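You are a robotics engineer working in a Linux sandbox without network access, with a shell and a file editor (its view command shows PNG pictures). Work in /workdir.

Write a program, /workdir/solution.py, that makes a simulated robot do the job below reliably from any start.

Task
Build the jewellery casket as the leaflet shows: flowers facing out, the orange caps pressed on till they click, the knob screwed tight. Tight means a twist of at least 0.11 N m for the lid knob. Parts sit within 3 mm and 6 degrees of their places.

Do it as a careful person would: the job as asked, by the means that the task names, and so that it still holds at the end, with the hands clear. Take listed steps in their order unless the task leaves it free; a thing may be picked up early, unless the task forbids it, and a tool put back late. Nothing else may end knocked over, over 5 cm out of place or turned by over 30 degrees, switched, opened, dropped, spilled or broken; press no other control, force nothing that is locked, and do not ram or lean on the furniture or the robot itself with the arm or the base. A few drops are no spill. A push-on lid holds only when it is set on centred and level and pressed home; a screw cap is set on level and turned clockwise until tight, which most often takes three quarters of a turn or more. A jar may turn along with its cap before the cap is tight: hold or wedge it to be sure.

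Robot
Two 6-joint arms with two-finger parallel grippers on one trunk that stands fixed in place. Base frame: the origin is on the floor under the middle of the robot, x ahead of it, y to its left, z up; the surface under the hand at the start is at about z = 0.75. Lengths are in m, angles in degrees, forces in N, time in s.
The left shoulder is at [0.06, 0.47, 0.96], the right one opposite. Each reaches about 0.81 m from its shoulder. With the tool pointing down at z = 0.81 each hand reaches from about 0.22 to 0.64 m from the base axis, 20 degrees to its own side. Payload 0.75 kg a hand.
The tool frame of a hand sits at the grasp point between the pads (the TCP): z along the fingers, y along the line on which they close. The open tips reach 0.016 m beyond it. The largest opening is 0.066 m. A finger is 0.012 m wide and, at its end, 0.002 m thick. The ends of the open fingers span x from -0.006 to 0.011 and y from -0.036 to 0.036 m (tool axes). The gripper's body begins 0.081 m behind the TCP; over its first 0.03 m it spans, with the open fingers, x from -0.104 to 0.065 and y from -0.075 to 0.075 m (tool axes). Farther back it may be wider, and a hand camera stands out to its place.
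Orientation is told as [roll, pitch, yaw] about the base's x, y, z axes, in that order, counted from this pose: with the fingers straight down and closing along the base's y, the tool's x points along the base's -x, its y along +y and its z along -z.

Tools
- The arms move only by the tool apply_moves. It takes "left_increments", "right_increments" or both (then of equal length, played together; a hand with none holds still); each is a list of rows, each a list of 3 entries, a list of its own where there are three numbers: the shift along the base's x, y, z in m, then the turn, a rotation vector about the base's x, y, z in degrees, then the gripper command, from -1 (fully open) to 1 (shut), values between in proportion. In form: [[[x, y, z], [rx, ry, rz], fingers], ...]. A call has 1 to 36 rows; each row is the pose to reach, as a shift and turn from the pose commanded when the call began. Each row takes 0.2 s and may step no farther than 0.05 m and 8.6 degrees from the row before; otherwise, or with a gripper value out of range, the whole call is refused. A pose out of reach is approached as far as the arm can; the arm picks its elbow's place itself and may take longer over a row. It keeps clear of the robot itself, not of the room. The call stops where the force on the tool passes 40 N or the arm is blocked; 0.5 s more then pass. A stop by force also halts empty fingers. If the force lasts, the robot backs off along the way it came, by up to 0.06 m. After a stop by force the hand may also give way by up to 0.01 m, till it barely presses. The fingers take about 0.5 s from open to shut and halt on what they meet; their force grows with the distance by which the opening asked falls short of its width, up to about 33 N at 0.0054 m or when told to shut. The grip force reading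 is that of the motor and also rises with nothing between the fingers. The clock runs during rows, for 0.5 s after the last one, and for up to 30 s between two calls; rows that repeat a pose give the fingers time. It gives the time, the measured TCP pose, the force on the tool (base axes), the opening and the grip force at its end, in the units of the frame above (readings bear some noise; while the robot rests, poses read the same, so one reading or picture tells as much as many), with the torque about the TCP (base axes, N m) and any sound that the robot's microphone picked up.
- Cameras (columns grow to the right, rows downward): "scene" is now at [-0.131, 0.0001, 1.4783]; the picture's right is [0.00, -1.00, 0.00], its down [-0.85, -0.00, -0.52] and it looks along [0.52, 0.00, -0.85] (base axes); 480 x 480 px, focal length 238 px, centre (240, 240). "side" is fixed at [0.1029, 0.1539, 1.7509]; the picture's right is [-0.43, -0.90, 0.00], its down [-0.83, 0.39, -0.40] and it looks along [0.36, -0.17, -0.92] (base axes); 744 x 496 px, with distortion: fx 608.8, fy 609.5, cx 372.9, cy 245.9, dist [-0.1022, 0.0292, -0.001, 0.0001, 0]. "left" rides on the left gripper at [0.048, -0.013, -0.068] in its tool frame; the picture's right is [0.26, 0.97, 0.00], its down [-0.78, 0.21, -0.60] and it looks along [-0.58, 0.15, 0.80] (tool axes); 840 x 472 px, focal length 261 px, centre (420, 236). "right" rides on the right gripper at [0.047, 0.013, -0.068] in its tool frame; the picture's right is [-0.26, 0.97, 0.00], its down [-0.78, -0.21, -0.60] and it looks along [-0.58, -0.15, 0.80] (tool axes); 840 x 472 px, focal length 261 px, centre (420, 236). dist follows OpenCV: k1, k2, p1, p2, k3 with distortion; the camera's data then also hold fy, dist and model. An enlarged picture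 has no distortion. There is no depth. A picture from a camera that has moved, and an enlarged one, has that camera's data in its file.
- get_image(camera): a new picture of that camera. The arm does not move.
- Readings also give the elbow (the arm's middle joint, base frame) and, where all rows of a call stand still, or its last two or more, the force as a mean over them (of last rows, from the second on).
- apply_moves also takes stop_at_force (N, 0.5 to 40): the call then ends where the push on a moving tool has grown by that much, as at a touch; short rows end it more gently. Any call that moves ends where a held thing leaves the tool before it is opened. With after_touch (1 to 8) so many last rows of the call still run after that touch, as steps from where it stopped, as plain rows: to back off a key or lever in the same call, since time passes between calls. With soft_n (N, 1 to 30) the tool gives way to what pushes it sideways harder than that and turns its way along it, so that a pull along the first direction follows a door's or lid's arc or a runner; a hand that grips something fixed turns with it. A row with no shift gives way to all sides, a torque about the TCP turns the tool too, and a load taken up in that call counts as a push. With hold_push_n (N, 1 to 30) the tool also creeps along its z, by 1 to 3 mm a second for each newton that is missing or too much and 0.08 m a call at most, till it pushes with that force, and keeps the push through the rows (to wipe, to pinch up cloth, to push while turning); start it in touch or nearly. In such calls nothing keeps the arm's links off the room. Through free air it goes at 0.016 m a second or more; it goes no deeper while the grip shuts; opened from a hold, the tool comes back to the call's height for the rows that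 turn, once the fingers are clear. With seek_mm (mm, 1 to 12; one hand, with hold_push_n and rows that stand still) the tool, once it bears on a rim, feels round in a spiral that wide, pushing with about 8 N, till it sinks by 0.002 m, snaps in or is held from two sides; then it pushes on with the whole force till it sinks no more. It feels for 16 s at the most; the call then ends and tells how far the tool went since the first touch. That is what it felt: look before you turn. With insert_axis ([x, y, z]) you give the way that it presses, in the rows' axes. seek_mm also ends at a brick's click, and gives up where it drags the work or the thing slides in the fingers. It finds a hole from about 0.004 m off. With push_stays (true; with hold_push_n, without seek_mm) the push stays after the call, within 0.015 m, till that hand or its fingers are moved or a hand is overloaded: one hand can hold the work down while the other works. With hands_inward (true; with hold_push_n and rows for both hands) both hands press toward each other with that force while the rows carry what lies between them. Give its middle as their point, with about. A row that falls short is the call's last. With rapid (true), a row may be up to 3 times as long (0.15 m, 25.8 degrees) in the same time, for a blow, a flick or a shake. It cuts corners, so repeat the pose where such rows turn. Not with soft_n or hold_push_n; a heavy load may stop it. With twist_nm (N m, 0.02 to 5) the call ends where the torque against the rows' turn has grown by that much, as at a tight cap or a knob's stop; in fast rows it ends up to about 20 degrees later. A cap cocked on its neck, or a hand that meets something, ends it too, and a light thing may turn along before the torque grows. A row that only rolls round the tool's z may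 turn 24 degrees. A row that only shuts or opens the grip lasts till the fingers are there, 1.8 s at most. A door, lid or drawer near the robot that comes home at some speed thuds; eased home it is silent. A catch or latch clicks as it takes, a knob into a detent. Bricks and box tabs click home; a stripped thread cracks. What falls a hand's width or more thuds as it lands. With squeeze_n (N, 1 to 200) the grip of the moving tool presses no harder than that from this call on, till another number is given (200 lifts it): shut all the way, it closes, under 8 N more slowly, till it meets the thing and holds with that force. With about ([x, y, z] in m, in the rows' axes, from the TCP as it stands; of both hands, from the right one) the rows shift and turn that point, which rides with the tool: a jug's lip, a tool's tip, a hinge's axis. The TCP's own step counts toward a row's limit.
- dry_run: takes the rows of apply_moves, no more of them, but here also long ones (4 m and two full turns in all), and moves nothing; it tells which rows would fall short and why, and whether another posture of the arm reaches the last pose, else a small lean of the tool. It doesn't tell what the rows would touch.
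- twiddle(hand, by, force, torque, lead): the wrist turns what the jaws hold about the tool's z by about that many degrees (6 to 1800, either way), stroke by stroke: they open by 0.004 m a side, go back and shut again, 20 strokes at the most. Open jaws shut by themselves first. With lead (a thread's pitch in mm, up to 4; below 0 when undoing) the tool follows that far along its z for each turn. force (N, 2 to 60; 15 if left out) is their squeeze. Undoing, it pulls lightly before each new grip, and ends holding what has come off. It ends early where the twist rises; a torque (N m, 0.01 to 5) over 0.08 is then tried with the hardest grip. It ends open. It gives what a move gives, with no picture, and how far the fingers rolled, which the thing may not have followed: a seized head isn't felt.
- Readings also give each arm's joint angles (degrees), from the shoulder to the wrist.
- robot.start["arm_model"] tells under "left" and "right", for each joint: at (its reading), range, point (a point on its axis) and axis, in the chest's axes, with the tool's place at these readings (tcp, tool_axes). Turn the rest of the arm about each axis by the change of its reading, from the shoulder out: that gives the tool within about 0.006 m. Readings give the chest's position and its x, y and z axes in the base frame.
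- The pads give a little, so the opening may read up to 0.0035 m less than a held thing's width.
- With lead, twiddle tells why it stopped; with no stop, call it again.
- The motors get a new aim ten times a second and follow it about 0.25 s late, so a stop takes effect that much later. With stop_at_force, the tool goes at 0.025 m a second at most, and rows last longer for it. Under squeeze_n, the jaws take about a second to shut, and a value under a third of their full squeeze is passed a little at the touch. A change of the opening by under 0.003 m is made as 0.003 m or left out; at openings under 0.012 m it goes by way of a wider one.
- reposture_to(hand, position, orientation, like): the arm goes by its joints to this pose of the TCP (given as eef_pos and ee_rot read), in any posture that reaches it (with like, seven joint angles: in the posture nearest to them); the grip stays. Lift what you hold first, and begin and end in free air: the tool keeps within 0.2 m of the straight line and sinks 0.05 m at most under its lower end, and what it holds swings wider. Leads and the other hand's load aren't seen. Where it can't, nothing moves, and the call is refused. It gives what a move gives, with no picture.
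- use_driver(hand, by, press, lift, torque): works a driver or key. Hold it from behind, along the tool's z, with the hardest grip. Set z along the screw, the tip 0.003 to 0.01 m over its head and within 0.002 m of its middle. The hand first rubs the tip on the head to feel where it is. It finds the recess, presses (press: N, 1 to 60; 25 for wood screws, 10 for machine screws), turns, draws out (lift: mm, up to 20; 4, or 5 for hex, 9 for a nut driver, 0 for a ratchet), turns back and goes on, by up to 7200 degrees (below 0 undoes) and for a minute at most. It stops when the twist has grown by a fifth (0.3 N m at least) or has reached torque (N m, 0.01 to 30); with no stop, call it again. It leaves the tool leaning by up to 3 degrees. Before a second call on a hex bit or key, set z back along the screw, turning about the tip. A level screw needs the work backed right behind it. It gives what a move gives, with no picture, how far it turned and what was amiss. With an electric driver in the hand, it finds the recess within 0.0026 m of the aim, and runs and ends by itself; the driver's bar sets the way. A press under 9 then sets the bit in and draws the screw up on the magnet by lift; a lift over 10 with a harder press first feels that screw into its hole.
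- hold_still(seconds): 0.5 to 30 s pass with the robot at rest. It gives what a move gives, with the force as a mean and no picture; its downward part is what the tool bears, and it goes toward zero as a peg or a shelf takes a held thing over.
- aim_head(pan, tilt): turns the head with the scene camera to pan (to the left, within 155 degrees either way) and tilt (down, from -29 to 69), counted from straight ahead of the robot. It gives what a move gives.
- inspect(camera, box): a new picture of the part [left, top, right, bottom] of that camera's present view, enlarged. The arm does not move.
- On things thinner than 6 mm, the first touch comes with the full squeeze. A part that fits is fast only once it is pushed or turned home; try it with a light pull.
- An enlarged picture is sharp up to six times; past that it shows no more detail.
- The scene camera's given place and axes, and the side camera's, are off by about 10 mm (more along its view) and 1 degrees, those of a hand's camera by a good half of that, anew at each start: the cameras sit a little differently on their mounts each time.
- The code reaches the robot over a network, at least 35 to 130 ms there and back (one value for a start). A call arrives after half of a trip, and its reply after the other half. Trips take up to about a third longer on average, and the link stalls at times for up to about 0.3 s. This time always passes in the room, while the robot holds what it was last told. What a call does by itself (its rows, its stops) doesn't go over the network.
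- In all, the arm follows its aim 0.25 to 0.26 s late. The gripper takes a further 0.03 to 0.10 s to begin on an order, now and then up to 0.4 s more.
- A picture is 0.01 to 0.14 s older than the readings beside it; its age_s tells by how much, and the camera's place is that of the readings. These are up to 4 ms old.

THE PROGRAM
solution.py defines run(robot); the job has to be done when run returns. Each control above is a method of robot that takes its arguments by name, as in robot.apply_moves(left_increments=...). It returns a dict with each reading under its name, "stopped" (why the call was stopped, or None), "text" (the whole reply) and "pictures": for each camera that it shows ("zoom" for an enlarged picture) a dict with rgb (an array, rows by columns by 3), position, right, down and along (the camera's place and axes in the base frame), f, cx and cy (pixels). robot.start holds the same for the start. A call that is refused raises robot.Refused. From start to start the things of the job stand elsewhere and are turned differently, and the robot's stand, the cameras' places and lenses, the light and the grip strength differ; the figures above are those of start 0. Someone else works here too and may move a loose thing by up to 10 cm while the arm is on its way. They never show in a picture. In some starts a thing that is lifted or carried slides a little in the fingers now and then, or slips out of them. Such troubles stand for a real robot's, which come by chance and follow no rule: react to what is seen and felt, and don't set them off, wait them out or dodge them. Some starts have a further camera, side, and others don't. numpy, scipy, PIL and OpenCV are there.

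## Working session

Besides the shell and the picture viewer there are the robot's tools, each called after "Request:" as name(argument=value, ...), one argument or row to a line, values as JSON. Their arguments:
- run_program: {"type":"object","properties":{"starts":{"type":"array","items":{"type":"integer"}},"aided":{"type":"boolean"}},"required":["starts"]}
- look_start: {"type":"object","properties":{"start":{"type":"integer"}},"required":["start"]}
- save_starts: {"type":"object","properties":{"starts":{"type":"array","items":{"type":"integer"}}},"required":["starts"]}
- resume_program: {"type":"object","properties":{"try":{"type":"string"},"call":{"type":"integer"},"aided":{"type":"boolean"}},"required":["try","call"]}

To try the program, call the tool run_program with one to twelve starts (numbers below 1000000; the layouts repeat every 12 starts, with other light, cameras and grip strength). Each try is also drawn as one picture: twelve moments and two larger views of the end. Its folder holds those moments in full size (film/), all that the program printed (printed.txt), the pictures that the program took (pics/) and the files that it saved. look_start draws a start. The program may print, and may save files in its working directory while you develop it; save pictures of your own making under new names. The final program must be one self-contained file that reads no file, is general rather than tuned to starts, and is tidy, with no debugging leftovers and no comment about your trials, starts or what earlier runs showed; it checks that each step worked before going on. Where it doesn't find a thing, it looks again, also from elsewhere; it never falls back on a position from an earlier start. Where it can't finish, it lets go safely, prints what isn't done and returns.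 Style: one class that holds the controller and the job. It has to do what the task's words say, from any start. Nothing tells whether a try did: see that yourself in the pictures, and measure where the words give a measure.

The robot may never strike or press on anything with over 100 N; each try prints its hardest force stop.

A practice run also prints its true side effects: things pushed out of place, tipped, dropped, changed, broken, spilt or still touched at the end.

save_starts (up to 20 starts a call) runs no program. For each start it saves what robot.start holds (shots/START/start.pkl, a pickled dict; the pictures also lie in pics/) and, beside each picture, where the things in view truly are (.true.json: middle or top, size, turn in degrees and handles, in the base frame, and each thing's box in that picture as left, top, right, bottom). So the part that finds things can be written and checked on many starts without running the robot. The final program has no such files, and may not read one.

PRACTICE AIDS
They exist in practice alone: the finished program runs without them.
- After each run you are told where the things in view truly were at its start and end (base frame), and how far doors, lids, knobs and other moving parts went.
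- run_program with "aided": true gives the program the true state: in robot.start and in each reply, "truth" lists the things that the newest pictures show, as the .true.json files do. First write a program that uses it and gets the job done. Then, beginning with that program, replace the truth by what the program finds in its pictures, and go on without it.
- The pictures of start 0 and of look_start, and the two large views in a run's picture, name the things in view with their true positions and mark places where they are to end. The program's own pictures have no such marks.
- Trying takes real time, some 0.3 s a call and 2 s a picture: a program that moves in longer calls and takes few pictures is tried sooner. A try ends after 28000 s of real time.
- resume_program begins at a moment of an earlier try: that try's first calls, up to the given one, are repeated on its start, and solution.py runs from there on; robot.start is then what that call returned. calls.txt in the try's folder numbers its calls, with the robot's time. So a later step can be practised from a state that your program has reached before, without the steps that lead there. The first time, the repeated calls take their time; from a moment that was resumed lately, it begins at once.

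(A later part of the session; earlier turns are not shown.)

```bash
            seats=[S@pose(turn=Z*turn) for S in kind.seats for turn in kind.turns if not any(t.seat is not None and t.kind is kind and np.allclose(t.seat[:3,3],S[:3,3]) for t in b.things)]
            legs=[(b.plan(t,seats),t) for t in b.things if t.kind is kind and t.seat is None]
            legs=[l for l in legs if l[0]]
            if not legs: print('   NONE',kind.name); [setattr(t,'seat',np.eye(4)) for t in b.things if t.kind is kind and t.seat is None]; break
            leg,th=min(legs,key=lambda p:p[0].cost); G=leg.grip
            r=[solve(inv(b.base(leg.arm))@T@G) for T in (th.T,leg.to)]
            if n in (0,1,3,9): print('  ',kind.name,leg.arm.name,'lean %.0f'%np.degrees(np.arcsin(G[2,0])),'s %.0f'%(carry(G,[3,0,16])[1]*np.sign(G[1,0])),'to',twist(leg.to)[[0,1,5]],'goal' if leg.goal is not None else 'SPOT','cost %.1f'%leg.cost,'reach %.0f %.0f'%(r[0][1],r[1][1]),r[1][0][3:],'%.1fs'%(time.time()-t0))
            elif leg.goal is None: print('   spot',kind.name,'%.1f'%leg.cost)
            th.T=leg.to
            if leg.goal is not None: th.seat=seats[leg.goal]
EOF
cd ..; python3 build.py; python3 t9.py
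```

```text
0 [536.  50.] [544  60 758   0] 0.9
   long panel left lean -15 s 30 to [-50.   0.   0.] goal cost 1.2 reach 505 546 [-13.5  60.6  57.4] 0.2s
   long panel left lean -10 s 20 to [-165.  160.    0.] SPOT cost 9.9 reach 566 375 [-13.1  39.6  66.3] 0.1s
   long panel left lean 45 s -30 to [ 50.   0. 180.] goal cost 5.5 reach 543 576 [-48.3  59.8 -92.9] 0.1s
   short panel right lean -20 s 10 to [-135.  -40.  -90.] SPOT cost 4.6 reach 554 547 [-20.4  59.8  70.6] 0.2s
   short panel left lean -15 s 10 to [  0.  75. -90.] goal cost 0.5 reach 539 541 [ 11.4  57.2 -45.1] 0.2s
   short panel right lean 35 s -20 to [-135. -160. -120.] SPOT cost 10.7 reach 581 483 [-40.1  62.6 -64.3] 0.1s
   short panel right lean 35 s -0 to [  0. -75.  90.] goal cost 3.0 reach 539 566 [ -34.5   52.7 -111.2] 0.1s
   long divider left lean 30 s -8 to [0. 0. 0.] goal cost 3.0 reach 443 564 [ -30.3   56.9 -108.5] 0.1s
   short divider right lean 0 s -0 to [-165. -120.   30.] SPOT cost 5.1 reach 536 509 [  0.   61.2 -67.6] 0.5s
   short divider left lean -20 s 15 to [ 0. 25. 90.] goal cost 2.0 reach 538 556 [ 16.9  57.  -53. ] 0.4s
   NONE short divider
1 [536. 100.] [552  84 758   0] 1.0
   long panel left lean -5 s 20 to [-50.   0.   0.] goal cost 0.6 reach 505 544 [-4.3 66.7 53.5] 0.2s
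   long panel left lean -5 s 20 to [-165.   80.    0.] SPOT cost 7.9 reach 559 404 [-5.5 44.9 54.5] 0.1s
   long panel left lean 45 s 10 to [ 50.   0. 180.] goal cost 4.0 reach 535 572 [-48.8  59.7 -91.2] 0.1s
   short panel right lean 35 s -10 to [-135.  -80.  -90.] SPOT cost 5.3 reach 551 531 [-40.7  54.3 -90.4] 0.2s
   short panel left lean -10 s 10 to [  0.  75. -90.] goal cost 0.3 reach 541 526 [  6.7  57.7 -37.5] 0.2s
   NONE short panel
   long divider left lean 25 s 0 to [  0.   0. 180.] goal cost 2.0 reach 497 551 [ -25.7   57.6 -108.2] 0.1s
   short divider right lean -5 s 5 to [-165. -120.    0.] SPOT cost 3.8 reach 547 531 [  3.3  61.1 -37.4] 0.5s
   short divider left lean -10 s 20 to [ 0. 25. 90.] goal cost 0.6 reach 536 547 [  7.2  61.4 -42.3] 0.4s
   short divider right lean 30 s -5 to [-135. -160.   30.] SPOT cost 7.3 reach 567 505 [35.7 58.1 78.3] 0.2s
   short divider left lean -20 s 20 to [  0. -25.  90.] goal cost 2.0 reach 540 553 [ 17.1  56.3 -53.6] 0.2s
2 [486. 100.] [480  72 758   0] 0.7
   spot short panel 3.7
   spot short panel 7.1
   spot short divider 3.4
   spot short divider 3.9
3 [436. 200.] [428 184 758   0] 0.8
   long panel left lean 0 s 20 to [-50.   0.   0.] goal cost 0.4 reach 395 417 [ 0.  50.8 52.2] 0.1s
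   long panel left lean 0 s 20 to [ 50.   0. 180.] goal cost 0.5 reach 453 499 [ 0.  61.7 59.3] 0.1s
   short panel left lean -15 s 10 to [  0. -75.  90.] goal cost 0.5 reach 545 469 [ 15.1  47.3 -57.2] 0.2s
   short panel left lean 30 s -0 to [  0.  75. -90.] goal cost 1.7 reach 558 525 [-10.7  90.8 -19.3] 0.1s
   long divider left lean 15 s 8 to [0. 0. 0.] goal cost 1.1 reach 351 496 [12.1 69.5 44.2] 0.1s
   short divider right lean -5 s -0 to [-165. -160.    0.] SPOT cost 3.4 reach 525 539 [  2.2  61.9 -24.1] 0.5s
   short divider left lean -5 s 20 to [ 0. 25. 90.] goal cost 0.3 reach 449 422 [  4.1  46.1 -38.5] 0.5s
   short divider right lean -15 s 5 to [-165. -120.    0.] SPOT cost 3.7 reach 545 536 [  7.5  51.8 -27.1] 0.2s
   short divider left lean -5 s 20 to [  0. -25.  90.] goal cost 0.3 reach 414 453 [  4.3  50.3 -43.5] 0.2s
4 [436.   0.] [424  -4 758   0] 0.7
   spot short panel 3.3
5 [436. 100.] [420 112 758  -2] 0.7
   spot short panel 3.9
   spot short divider 3.4
   spot short divider 3.4
6 [486. 100.] [508 100 758  -2] 0.7
   spot short panel 3.7
   spot short panel 6.9
   spot short divider 3.4
   spot short divider 3.9
7 [436. 150.] [440 152 758  -2] 0.9
   spot short divider 3.4
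   spot short divider 3.4
8 [486.  50.] [472  56 758  -2] 0.9
   spot short panel 3.5
   spot short panel 5.9
   spot short divider 3.6
   spot short divider 5.4
9 [536.   0.] [556 -16 758   0] 1.1
   long panel left lean -20 s 30 to [-50.   0.   0.] goal cost 2.3 reach 513 565 [-17.2  61.1  55.8] 0.2s
   NONE long panel
   short panel right lean -10 s 10 to [-165. -160.  -30.] SPOT cost 4.7 reach 549 399 [  4.7  37.5 -20.3] 0.2s
   short panel right lean 25 s -0 to [  0. -75.  90.] goal cost 1.3 reach 531 551 [ -22.3   53.1 -123. ] 0.2s
   short panel right lean 35 s -10 to [-135.  -40. -120.] SPOT cost 7.2 reach 569 546 [-36.7  72.7 -70.4] 0.1s
   short panel left lean -20 s 10 to [  0.  75. -90.] goal cost 1.4 reach 543 560 [ 16.4  58.8 -51.9] 0.1s
   NONE long divider
   short divider right lean 35 s 10 to [  0. -25. -90.] goal cost 3.6 reach 489 572 [ -34.    52.9 -112.5] 0.5s
   short divider right lean -15 s 10 to [-165.   40.  -30.] SPOT cost 7.4 reach 557 535 [ 0.5 50.2 -1.8] 0.3s
   short divider left lean 35 s 10 to [ 0. 25. 90.] goal cost 3.6 reach 495 572 [ 34.   52.9 112.5] 0.2s
10 [436. 150.] [424 144 758   2] 0.8
   spot short divider 3.4
   spot short divider 3.4
11 [486.   0.] [472   0 758   0] 0.8
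   spot long panel 7.4
   spot short panel 4.1
   spot short divider 5.4
```

```bash
cd /workdir; ls -la . dev dev/src runs
```

```text
.:
total 36
drwxr-xr-x  7 agent agent 4096 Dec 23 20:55 .
drwxr-xr-x 22 root  root  4096 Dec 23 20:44 ..
drwxr-xr-x  4 agent agent 4096 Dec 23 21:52 dev
drwxr-xr-x  2 agent agent 4096 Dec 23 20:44 pics
drwxr-xr-x 14 agent agent 4096 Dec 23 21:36 runs
drwxr-xr-x 14 agent agent 4096 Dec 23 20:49 shots
-rw-r--r--  1 agent agent 1538 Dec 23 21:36 solution.py
drwxr-xr-x  3 agent agent 4096 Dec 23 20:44 start0

dev:
total 160
drwxr-xr-x 4 agent agent  4096 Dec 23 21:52 .
drwxr-xr-x 7 agent agent  4096 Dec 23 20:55 ..
drwxr-xr-x 2 agent agent  4096 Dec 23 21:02 __pycache__
-rw-r--r-- 1 agent agent   138 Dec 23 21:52 build.py
-rw-r--r-- 1 agent agent 48275 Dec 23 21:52 casket.py
-rw-r--r-- 1 agent agent  2448 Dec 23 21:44 fing.py
-rw-r--r-- 1 agent agent  3417 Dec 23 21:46 fing2.py
-rw-r--r-- 1 agent agent  2704 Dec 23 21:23 geo.py
-rw-r--r-- 1 agent agent  3635 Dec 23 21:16 gfit.py
-rw-r--r-- 1 agent agent  2123 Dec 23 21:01 kin0.py
-rw-r--r-- 1 agent agent  2148 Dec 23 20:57 lib0.py
-rw-r--r-- 1 agent agent  1012 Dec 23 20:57 sheet.py
drwxr-xr-x 2 agent agent  4096 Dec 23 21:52 src
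-rw-r--r-- 1 agent agent   752 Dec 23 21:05 sysid.py
-rw-r--r-- 1 agent agent   876 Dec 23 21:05 sysid2.py
-rw-r--r-- 1 agent agent   669 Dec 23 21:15 sysid3.py
-rw-r--r-- 1 agent agent   655 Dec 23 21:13 t1.py
-rw-r--r-- 1 agent agent  1618 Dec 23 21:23 t2.py
-rw-r--r-- 1 agent agent   660 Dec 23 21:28 t3.py
-rw-r--r-- 1 agent agent  1828 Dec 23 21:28 t4.py
-rw-r--r-- 1 agent agent   573 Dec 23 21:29 t5.py
-rw-r--r-- 1 agent agent  2084 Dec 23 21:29 t6.py
-rw-r--r-- 1 agent agent  1019 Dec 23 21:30 t7.py
-rw-r--r-- 1 agent agent  1033 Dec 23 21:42 t8.py
-rw-r--r-- 1 agent agent  1754 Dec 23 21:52 t9.py
-rw-r--r-- 1 agent agent 14160 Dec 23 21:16 vis.py

dev/src:
total 64
drwxr-xr-x 2 agent agent  4096 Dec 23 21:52 .
drwxr-xr-x 4 agent agent  4096 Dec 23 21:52 ..
-rw-r--r-- 1 agent agent  4159 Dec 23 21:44 a_shapes.py
-rw-r--r-- 1 agent agent  7509 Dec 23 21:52 b_parts.py
-rw-r--r-- 1 agent agent  9563 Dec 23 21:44 c_vision.py
-rw-r--r-- 1 agent agent 27044 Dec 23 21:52 d_job.py

runs:
total 56
drwxr-xr-x 14 agent agent 4096 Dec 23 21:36 .
drwxr-xr-x  7 agent agent 4096 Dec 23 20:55 ..
drwxr-xr-x  4 agent agent 4096 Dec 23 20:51 002_start0
drwxr-xr-x  4 agent agent 4096 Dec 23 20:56 003_start5
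drwxr-xr-x  4 agent agent 4096 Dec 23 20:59 004_start5
drwxr-xr-x  4 agent agent 4096 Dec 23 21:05 005_start5
drwxr-xr-x  4 agent agent 4096 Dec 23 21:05 005_start9
drwxr-xr-x  4 agent agent 4096 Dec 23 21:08 006_start5
drwxr-xr-x  4 agent agent 4096 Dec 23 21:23 007_start5
drwxr-xr-x  4 agent agent 4096 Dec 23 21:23 007_start7
drwxr-xr-x  4 agent agent 4096 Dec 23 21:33 008_start5
drwxr-xr-x  4 agent agent 4096 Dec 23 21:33 008_start7
drwxr-xr-x  4 agent agent 4096 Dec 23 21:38 009_start5
drwxr-xr-x  4 agent agent 4096 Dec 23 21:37 009_start7
```

```bash
cd /workdir/dev; cat src/a_shapes.py src/b_parts.py
```

```text
"""Builds the jewellery casket with two soft arms, guided by models of the parts that are fitted to the pictures.

Lengths are in mm and angles in degrees. Poses are 4 x 4 matrices; unless said otherwise they are in the board's axes,
whose origin lies on the board under the middle of the jig, with y along the board and z up.
"""
from itertools import product
from types import SimpleNamespace as Bag

import cv2
import numpy as np
from scipy.spatial.transform import Rotation

GREY, WALNUT, WOOD, BLUE, GREEN = (140, 142, 140), (150, 103, 78), (205, 175, 128), (50, 45, 130), (55, 140, 70)
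RED, ORANGE, YELLOW, BRASS, BLACK = (195, 35, 50), (225, 80, 45), (215, 200, 55), (130, 105, 40), (42, 42, 42)
OPPONENT = np.array([[0.15, 0.15, 0.15], [1, -1, 0], [0, 0.8, -0.8]], np.float32)
X, Y, Z = np.eye(3)


# Poses

def pose(place=(0, 0, 0), turn=(0, 0, 0)):
    T = np.eye(4)
    T[:3, :3], T[:3, 3] = cv2.Rodrigues(np.radians(np.array(turn, float)))[0], place
    return T


def axes(place, x, z):
    return np.vstack([np.column_stack([x, np.cross(z, x), z, place]), [0, 0, 0, 1]])


def inv(T):
    return np.linalg.inv(T)


def twist(T):
    return np.r_[T[:3, 3], Rotation.from_matrix(T[:3, :3]).as_rotvec(degrees=True)]


def untwist(t):
    return pose(t[:3], t[3:])


def carry(T, points):
    return np.asarray(points) @ T[:3, :3].T + T[:3, 3]


def about(point, turn):
    return pose(point) @ pose(turn=turn) @ pose(-np.asarray(point))


def spread(shift, turn, T=np.eye(4)):
    """The covariance of a body's twist that is unsure by so much along and about the axes of T (a pose in the body)."""
    R, (x, y, z) = T[:3, :3], T[:3, 3]
    lever = np.radians([[0, -z, y], [z, 0, -x], [-y, x, 0]]) @ R
    A = np.block([[R, lever], [np.zeros((3, 3)), R]])
    return A @ np.diag(np.r_[np.ones(3) * shift, np.ones(3) * turn] ** 2) @ A.T


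def unit(v):
    return v / np.maximum(np.linalg.norm(v, axis=-1, keepdims=True), 1e-12)


# Convex solids

def loft(rings, colour, doubt, bevel=0.4, smooth=False, paint=None):
    """A convex solid through rings of corners. Its edges lie within doubt of the real ones."""
    rings = np.asarray(rings, float)
    m, n = rings.shape[:2]
    corners, ahead = rings.reshape(-1, 3), np.roll(rings, -1, 1)
    normals = np.vstack([np.cross(ahead[1:] - rings[:-1], rings[1:] - ahead[:-1]).reshape(-1, 3), np.cross(rings, ahead).sum(1)[[0, -1]]])
    anchors = np.vstack([corners[:-n], corners[[0, -1]]])
    normals = unit(normals) * np.sign(((anchors - corners.mean(0)) * normals).sum(1))[:, None]
    i = np.arange(m * n)
    j = i - i % n + (i + 1) % n
    sides = (m - 1) * n
    edges = np.vstack([np.c_[i, j, np.where(i < n, sides, i - n), np.where(i < sides, i, sides + 1)], np.c_[j, j + n, i, j][:sides]])
    colours = np.tile(np.array(colour, float), (len(normals), 1))
    for face, tint in (paint or {}).items():
        colours[face] = tint
    return Bag(corners=corners, normals=normals, offsets=(normals * anchors).sum(1), edges=edges, colours=colours,
               doubt=doubt, bevel=0 if smooth else bevel, smooth=smooth)


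def box(xs, ys, zs, colour, doubt, **more):
    (x0, x1), (y0, y1) = sorted(xs), sorted(ys)
    return loft([[(x0, y1, z), (x0, y0, z), (x1, y0, z), (x1, y1, z)] for z in zs], colour, doubt, **more)


def lathe(profile, colour, doubt, sides=20):
    angles = np.arange(sides) * 2 * np.pi / sides
    return loft([[(r * np.cos(a), r * np.sin(a), z) for a in angles] for r, z in profile], colour, doubt, smooth=True)


def moved(solids, T):
    out = []
    for s in solids:
        normals = s.normals @ T[:3, :3].T
        out.append(Bag(**{**vars(s), 'corners': carry(T, s.corners), 'normals': normals, 'offsets': s.offsets + normals @ T[:3, 3]}))
    return out


def clearance(balls, solids):
    """The least distance between balls (x, y, z, radius) and solids, or somewhat less."""
    normals, offsets = np.vstack([s.normals for s in solids]), np.concatenate([s.offsets for s in solids])
    firsts = np.cumsum([0] + [len(s.offsets) for s in solids[:-1]])
    return (np.maximum.reduceat(balls[:, :3] @ normals.T - offsets, firsts, 1).min(1) - balls[:, 3]).min()


# The kit. A plate's axes start at the middle of its lower edge, with y along it and its flowers toward -x.

FLOOR, RAIL, CROSS, SHELF, RIM, PEG, TABLE = 10, 15, 31, 52, 61, 69, -8
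CORNERS = [(50, -75), (50, 75), (-50, 75), (-50, -75)]


def frame_solids():
    solids = [box((-62, 62), (-87, 87), (0, FLOOR), WALNUT, 0.1, bevel=1.6)]
    for corner in CORNERS:
        sx, sy = np.sign(corner)
        for xs, ys in (((46, 58), (71, 83)), ((42, 47), (67, 72)), ((53, 58), (67, 71)), ((42, 46), (78, 83))):
            solids.append(box(sx * np.array(xs), sy * np.array(ys), (FLOOR, RIM), WALNUT, 0.1))
        solids += moved([lathe([(2.55, RIM), (2.55, 66.7), (1.5, 68.8)], WOOD, 0.1, 12)], pose((*corner, 0)))
    return solids + [box((3 * s, 7 * s), ys, (FLOOR, RAIL), WALNUT, 0.1) for s in (-1, 1) for ys in ((-62, -34), (-16, 16), (34, 62))]


def board_solids():
    strips = [((63.5 * s, 69.8 * s), (-20, 20), (0, 4.5)) for s in (-1, 1)] + [((-20, 20), (88.5 * s, 94.8 * s), (0, 4.5)) for s in (-1, 1)]
    strips += [((x + 3 * s, x + 9 * s), (y - 35, y + 35), (0, 9.6)) for _, x, y in RACKS for s in (-1, 1)]
    return [box((-200, 110), (-370, 370), (TABLE, 0), GREY, 1)] + [box(*strip, WOOD, 0.5) for strip in strips]


def plate(name, half, height, pieces, holds, seats, face=WOOD):
    solids = [box((-2.5, 2.5), ys, zs, WOOD, 0.1, paint={0: face}) for ys, zs in pieces]
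    grips = []
    for end, lean, along in product((-1, 1), range(-20, 51, 5), holds):
        x, z = (carry(pose(turn=X * end * lean), v) for v in (Y * end, -Z))
        grips.append((axes(np.array([0, along, height - 17]) - 16 * z - 3 * x, x, z), (lean / 30) ** 2 + (along / 40) ** 2))
    balls = [(0, y, z, 2.5) for y in np.linspace(2.5 - half, half - 2.5, 15) for z in (2.5, height / 2)]
    return Bag(name=name, flat=True, solids=solids, half=half, height=height, width=5, grips=grips, balls=np.array(balls),
               seats=seats, turns=(0,) if face != WOOD else (0, 180), face=face)


RACKS = [('long panel', 15, 225), ('long panel', 70, 225), ('short panel', 10, -175), ('short panel', 70, -175),
         ('long divider', -40, 225), ('short divider', 10, -300), ('short divider', 70, -300)]
KINDS = {kind.name: kind for kind in (
    plate('long panel', 70.4, 50.8, [((-70.4, 70.4), (0, 50.8))], range(-40, 41, 10),
          [pose((50, 0, FLOOR), 180 * Z), pose((-50, 0, FLOOR))], BLUE),
    plate('short panel', 45.4, 50.8, [((-45.4, 45.4), (0, 50.8))], range(-20, 21, 10),
          [pose((0, 75, FLOOR), -90 * Z), pose((0, -75, FLOOR), 90 * Z)], GREEN),
    plate('long divider', 71.5, 41.8, [((-71.5, 71.5), (0, 21))] + [(ys, (21, 41.8)) for ys in ((-71.5, -28), (-22, 22), (28, 71.5))],
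          (-45, -8, 0, 8, 45), [pose((0, 0, FLOOR))]),
    plate('short divider', 46.4, 41.8, [((-46.4, 46.4), (21, 41.8)), ((-46.4, -3), (0, 21)), ((3, 46.4), (0, 21))],
          range(-30, 31, 5), [pose((0, 25, FLOOR), 90 * Z), pose((0, -25, FLOOR), 90 * Z)]))}
FRAME, BOARD = frame_solids(), board_solids()
SURROUNDINGS = [box((-260, 600), (-900, 900), (-100, TABLE), GREY, 9),
                loft([[(105, y, TABLE), (400, y, TABLE), (400, y, 260), (300, y, 260)] for y in (-190, 250)], GREY, 9)]


# The robot. Joint angles run from the waist to the wrist's roll, each counted about +z or +y of the upright arm.

JOINTS = [(Z, (0, 0, 0)), (Y, (59.55, 0, 300)), (Y, (0, 0, 300)), (Z, (0, 0, 0)), (Y, (0, 0, 0)), (Z, (0, 0, 199.8))]
STIFFNESS = np.radians([43, 265, 227, 10.4, 37, 10.4]) * 1000
FRICTION = np.array([0.18, 0.9, 0.3, 0.13, 0.22, 0.25])
DOWN, OPEN, SHUT = np.diag([-1.0, 1, -1, 1]), 66, 0


def chain(q):
    """The poses of the six joints and of the tool, from the shoulder."""
    T, poses = np.eye(4), []
    for angle, (axis, link) in zip(q, JOINTS):
        poses.append(T @ pose(turn=axis * angle))
        T = poses[-1].copy()
        T[:3, 3] += T[:3, :3] @ link
    return poses + [T]


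def solve(T):
    """The joint angles for tool poses from the shoulder, and how far the wrist has to reach."""
    x, y, z = np.moveaxis(T[..., :3, 3] - 199.8 * T[..., :3, 2], -1, 0)
    upper, kink = np.hypot(59.55, 300), np.arctan2(59.55, 300)
    waist, reach = np.arctan2(y, x), np.sqrt(x * x + y * y + z * z)
    bend = np.arccos(np.clip((reach ** 2 - upper ** 2 - 300 ** 2) / (600 * upper), -1, 1))
    shoulder = np.arctan2(np.hypot(x, y), z) - np.arctan2(300 * np.sin(bend), upper + 300 * np.cos(bend)) - kink
    c, s, cw, sw = (f(a)[..., None] for a in (shoulder + bend + kink, waist) for f in (np.cos, np.sin))
    out, across, up = cw * T[..., 0, :] + sw * T[..., 1, :], cw * T[..., 1, :] - sw * T[..., 0, :], T[..., 2, :]
    under, ahead = c * out - s * up, s * out + c * up
    wrist = np.arctan2(across[..., 2], under[..., 2]), np.arccos(np.clip(ahead[..., 2], -1, 1)), np.arctan2(ahead[..., 1], -ahead[..., 0])
    return np.degrees(np.stack([waist, shoulder, bend + kink, *wrist], -1)), reach


def strain(T):
    """How ill tool poses from the shoulder suit the arm; infinite where it cannot work in them."""
    q, reach = solve(T)
    cost = (np.maximum(reach - 540, 0) / 30) ** 2 + (np.maximum(40 - q[..., 4], 0) / 15) ** 2 + (q[..., 3] / 120) ** 2
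    able = (reach < 597) & (reach > 200) & (np.abs(q - [0, -10, 90, 0, 66, 0]) < [120, 72, 90, 130, 51, 162]).all(-1)
    return np.where(able, cost + (q[..., 5] / 250) ** 2, np.inf)


def levers(poses, point):
    """The torque on each joint for each newton at the point."""
    joints = np.array(poses[:6])
    return np.cross([T[:3, :3] @ axis for T, (axis, _) in zip(poses, JOINTS)], point - joints[:, :3, 3])


def sag(q):
    """How far the joints give under the arm's own weight."""
    poses, torque = chain(q), np.zeros(6)
    for joint, point, weight in ((1, (30, 0, 150), 8), (2, (0, 0, 150), 2.5), (5, (-8, 0, 85), 6.5)):
        torque[:joint + 1] -= levers(poses, carry(poses[joint], point))[:joint + 1, 2] * weight
    return torque / STIFFNESS


def finger_solids(gap):
    """The fingers' wedges and rounded knuckles, then their carriages, in the tool's axes."""
    wedge = [(8.1, 16.5), (21.1, -48), (-25.1, -48), (-1.7, 16.5)]
    knuckle = [(16.75 + 10.3 * np.cos(a), -48.75 + 10.3 * np.sin(a)) for a in np.arange(16) * np.pi / 8]
    shapes = [(wedge, ((0, 0.101), (1.9, 0.439)), 0.2), (knuckle, ((7.5, 0), (26.85, 0)), 0.4),
              ([(19, -48), (19, -81), (-22, -81), (-26, -48)], ((7, 0), (27, 0)), 1)]
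    return [loft([[(x, side * (gap / 2 + y + slope * (16.5 - z)), z) for x, z in shape] for y, slope in faces], BLACK, doubt, bevel=0)
            for shape, faces, doubt in shapes for side in (-1, 1)]


def hand_balls(gap, lens):
    """Balls that fill the hand, in the tool's axes."""
    balls = [(*(lens + [5, 0, -7]), 17), (-12, 0, -112, 34), (0, 0, -160, 38), (0, 0, -200, 48)]
    balls += [(x, y, -90, 15) for x in (-8, 16) for y in range(-65, 66, 26)] + [(x, y, z, 19) for x, z in ((-97, -108), (-75, -117)) for y in (-9, 9)]
    for side in (-1, 1):
        balls.append((0, side * (gap / 2 + 17), -66, 25))
        for back in (1, 5, 10, 16, 24, 33, 43, 54, 65):
            r = 0.95 + 0.17 * back
            balls += [(x, side * (gap / 2 + 0.1 * back + r), 16.5 - back, r) for x in np.linspace(r - 1.7 - 0.37 * back, 8.1 + 0.28 * back - r, 3)]
    return np.array(balls)


def carry_balls(T, balls):
    return np.c_[carry(T, balls[:, :3]), balls[:, 3]]


def ease(t):
    t = np.clip(t, 0, 1)
    return t * t * (3 - 2 * t)


def lifted(T, height):
    return pose(height * Z) @ T
```

```bash
cd /workdir/dev; cat src/c_vision.py
```

```text
# Fitting solids to a picture. Here poses and solids are in the camera's axes.

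def project(view, points):
    return points[..., :2] / np.maximum(points[..., 2:], 1) * view.f + view.c


def rays(view, pixels):
    return np.c_[(pixels - view.c) / view.f, np.ones(len(pixels))]


def lattice(view, step):
    return np.stack(np.meshgrid(*(np.arange(step // 2, n, step) for n in view.size)), -1).reshape(-1, 2)


def cast(view, solids, pixels):
    """Depth, solid, face and expected colour of what lies at each pixel."""
    ray = rays(view, pixels)
    depth, which, face = np.full(len(ray), np.inf), np.full(len(ray), -1), np.zeros(len(ray), int)
    colour = np.tile(np.array(GREY, float), (len(ray), 1))
    for k, s in enumerate(solids):
        near = np.arange(len(ray))
        if s.corners[:, 2].min() > 1:
            uv = project(view, s.corners)
            near = np.flatnonzero(((pixels >= uv.min(0)) & (pixels <= uv.max(0))).all(1))
        if not len(near):
            continue
        slope = ray[near] @ s.normals.T + 1e-12
        t = s.offsets / slope
        entries = np.where(slope < 0, t, -np.inf)
        entry = entries.max(1)
        hit = (entry < np.where(slope > 0, t, np.inf).min(1)) & (entry > 0) & (entry < depth[near])
        at, f = near[hit], entries[hit].argmax(1)
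        depth[at], which[at], face[at] = entry[hit], k, f
        colour[at] = s.colours[f] * (0.9 if s.smooth else 0.6 + 0.4 * (s.normals[f] @ view.up)[:, None])
    return depth, which, face, colour


def subset(marks, keep):
    return Bag(**{name: values[keep] for name, values in vars(marks).items()})


def outline(view, solids, others, spacing):
    """Marks on the edges that the solids should show, with the step in colour expected across each."""
    def joined(value):
        return np.concatenate([value(k, s) for k, s in enumerate(solids)])

    e = Bag(ends=joined(lambda k, s: s.corners[s.edges[:, :2]]), front=joined(lambda k, s: s.offsets[s.edges[:, 2:]] < 0),
            faces=joined(lambda k, s: s.edges[:, 2:]), outward=joined(lambda k, s: s.normals[s.edges[:, 2:]].sum(1)),
            traits=joined(lambda k, s: np.tile([k, s.doubt, s.bevel, s.smooth], (len(s.edges), 1))))
    e.edge = np.arange(len(e.ends))
    e = subset(e, e.front.any(1) & ~(e.front.all(1) & (e.traits[:, 3] > 0)) & (e.ends[:, :, 2].max(1) > 13))
    for i in (0, 1):
        a, b = e.ends[:, i], e.ends[:, 1 - i]
        a += (b - a) * (np.maximum(12 - a[:, 2], 0) / np.maximum(b[:, 2] - a[:, 2], 1))[:, None]
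    uv = project(view, e.ends)
    e.length = np.linalg.norm(uv[:, 1] - uv[:, 0], axis=1)
    e.normals = unit((uv[:, 1] - uv[:, 0])[:, ::-1] * [-1, 1])
    e = subset(e, (e.length > np.where(e.traits[:, 3], 0.5, 4)) & (uv.max(1) > 0).all(1) & (uv.min(1) < view.size).all(1))
    counts = np.clip(e.length / spacing, 1, 400).astype(int)
    m = subset(e, np.repeat(np.arange(len(counts)), counts))
    share = (np.arange(counts.sum()) - np.repeat(counts.cumsum() - counts, counts) + 0.5) / np.repeat(counts, counts)
    a, b = m.ends[:, 0], m.ends[:, 1]
    m.points = a + (b - a) * (share * a[:, 2] / (share * a[:, 2] + (1 - share) * b[:, 2]))[:, None]
    m = subset(m, ((project(view, m.points) > 3) & (project(view, m.points) < view.size - 4)).all(1))
    uv, depth = project(view, m.points), m.points[:, 2]
    solid, m.doubt, bevel, m.smooth = m.traits.T
    found = cast(view, solids + others, np.vstack([uv - 1.2 * m.normals, uv + 1.2 * m.normals]))
    depths, which, face, colour = (np.array(np.split(values, 2)) for values in found)
    own = (which == solid) & ((face == m.faces[:, 0]) | (face == m.faces[:, 1]) | (m.smooth > 0))
    step = (colour[1] - colour[0]) @ OPPONENT.T
    m.strength, m.step = np.linalg.norm(step, axis=1), unit(step)
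    grazing = np.cross(m.ends[:, 0], m.ends[:, 1])
    out = np.where(m.front.all(1)[:, None], m.outward, grazing * np.sign((grazing * m.outward).sum(1))[:, None])
    m.points = m.points + (unit(out) - 2 * m.outward / (m.outward ** 2).sum(1)[:, None]) * bevel[:, None]
    return subset(m, own.any(0) & (own | (depths > depth - 2 - 6 * depth / view.f)).all(0) & (m.strength > 8))


def balance(view, solids):
    """Sets the picture's colours so that the board looks as grey as it is."""
    pixels = lattice(view, 16)
    _, which, _, colour = cast(view, solids, pixels)
    seen = view.image[tuple(pixels[(which >= 0) & (np.abs(colour - GREY).max(1) < 1)].T[::-1])]
    seen = seen[(seen.min(1) > 0.6 * seen.max(1)) & (seen.max(1) > 60)]
    if len(seen) > 10:
        view.image = view.image * (GREY / np.median(seen, 0)).astype(np.float32)
    view.gradients = {}


def response(view, marks, pixels, blur):
    """How much of the step in colour at each pixel (marks by places by 2) is the expected one, and how much is not."""
    if blur not in view.gradients:
        soft = cv2.GaussianBlur(view.image @ OPPONENT.T, (0, 0), blur)
        view.gradients[blur] = [cv2.Sobel(soft, cv2.CV_32F, *d, ksize=1) * (1.25 * blur) for d in ((1, 0), (0, 1))]
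    gx, gy = (cv2.remap(g, pixels.astype(np.float32), None, cv2.INTER_LINEAR) for g in view.gradients[blur])
    wanted = (marks.normals[:, :, None] * marks.step[:, None]).astype(np.float32)
    good = (gx @ wanted[:, 0, :, None] + gy @ wanted[:, 1, :, None])[..., 0]
    return good, np.sqrt(np.maximum(np.einsum('nkc,nkc->nk', gx, gx) + np.einsum('nkc,nkc->nk', gy, gy) - good ** 2, 0))


def flow(view, points, T):
    """The shift in pixels of the points for each twist of the body at T."""
    x, y, z = points.T
    lens = np.zeros((len(z), 2, 3))
    lens[:, 0, 0] = lens[:, 1, 1] = view.f / z
    lens[:, 0, 2], lens[:, 1, 2] = -view.f * x / z ** 2, -view.f * y / z ** 2
    shift = lens @ T[:3, :3]
    return np.concatenate([shift, np.radians(np.cross(carry(inv(T), points)[:, None], shift))], 2)


def search(view, marks, T, cov, rng):
    """Searches the spread cov about T for the pose whose edges best meet the picture's."""
    marks = subset(marks, rng.permutation(len(marks.points))[:350])
    uv, J = project(view, marks.points), flow(view, marks.points, T)
    mean, now, weight = np.zeros(6), cov, inv(cov)
    for _ in range(9):
        reach = np.sqrt(np.median(np.einsum('nai,ij,naj->n', J, now, J)) / 2)
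        if reach < 2:
            break
        blur = min((1.5, 2.5, 4, 6), key=lambda b: abs(b - reach / 3))
        tries = mean + rng.standard_normal((700, 6)) @ np.linalg.cholesky(now).T * 1.2
        good, wrong = response(view, marks, uv[:, None] + (J @ tries.T).transpose(0, 2, 1), blur)
        score = np.clip((good - 0.5 * wrong) / (0.5 * marks.strength[:, None]), 0, 1).mean(0)
        best = tries[np.argsort(0.001 * ((tries @ weight) * tries).sum(1) - score)[:30]]
        share = np.linspace(1, 0.1, 30) ** 2
        mean = share @ best / share.sum()
        now = np.cov(best.T, aweights=share) + 0.1 * now
    return T @ untwist(mean)


def match(view, marks, reach, blur):
    """The three likeliest offsets across each mark at which the picture shows the expected step, and their merits."""
    steps = np.linspace(-reach, reach, 2 * int(np.ceil(2 * reach / blur)) + 1)
    good, wrong = response(view, marks, project(view, marks.points)[:, None] + steps[:, None] * marks.normals[:, None], blur)
    a, b, c = good[:, :-2], good[:, 1:-1], good[:, 2:]
    peak = (b > a) & (b >= c) & (b > 0.15 * marks.strength[:, None] + 1) & (b > 0.8 * wrong[:, 1:-1])
    offsets = steps[1:-1] + (steps[1] - steps[0]) * 0.5 * (a - c) / np.minimum(a - 2 * b + c, -1e-6)
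    merit = np.where(peak, np.minimum(b / (0.6 * marks.strength[:, None]), 1), 0)
    order = np.argsort(-np.where(peak, b, 0), 1)[:, :3]
    return np.take_along_axis(offsets, order, 1), np.take_along_axis(merit, order, 1)


def fit(view, solids, T0, cov, others, rng, spacing=6):
    """The pose of a body that is expected at T0 with spread cov; share is the part of its edges that was found."""
    weight, T, scale = inv(cov), T0, max(1.0, view.f / 520)
    for stage in (None, (10, 1.5, 4), (5, 1.5, 2), (3.5, 1.0, 1.2)):
        marks = outline(view, moved(solids, T), others, spacing)
        if len(marks.points) < 8:
            return Bag(T=T0, cov=cov, share=0, count=0, marks=marks)
        if stage is None:
            T = search(view, marks, T, cov, rng)
            continue
        reach, blur, width = stage
        offsets, merit = match(view, marks, reach * scale, round(blur * scale ** 0.7, 1))
        J = np.einsum('na,nai->ni', marks.normals, flow(view, marks.points, T))
        doubt = marks.doubt * view.f / marks.points[:, 2]
        key = np.where(marks.smooth, -20 * marks.traits[:, 0] - 10 + np.arctan2(*marks.normals.T) // 0.5, marks.edge)
        _, group, count = np.unique(key, return_inverse=True, return_counts=True)
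        variance = 0.5 ** 2 + count[group] * (0.15 ** 2 + doubt ** 2)
        drift, step = twist(inv(T0) @ T), np.zeros(6)
        for slack in (2, 1.5, 1.2, 1, 1, 1):
            miss = offsets - (J @ step)[:, None]
            trust = merit / (1 + miss ** 2 / ((slack * width) ** 2 * scale / 2 + doubt[:, None] ** 2)) ** 2
            best = np.arange(len(J)), trust.argmax(1)
            w = trust[best] / variance
            known = J.T @ (J * w[:, None]) + weight
            step = np.linalg.solve(known, J.T @ (w * offsets[best]) - weight @ drift)
        T = T @ untwist(step)
    marks.trust, marks.offset, marks.shift = trust[best], offsets[best], J @ step
    return Bag(T=T, cov=inv(known), share=(marks.trust > 0.2).mean(), count=(marks.trust > 0.2).sum(), marks=marks)
```

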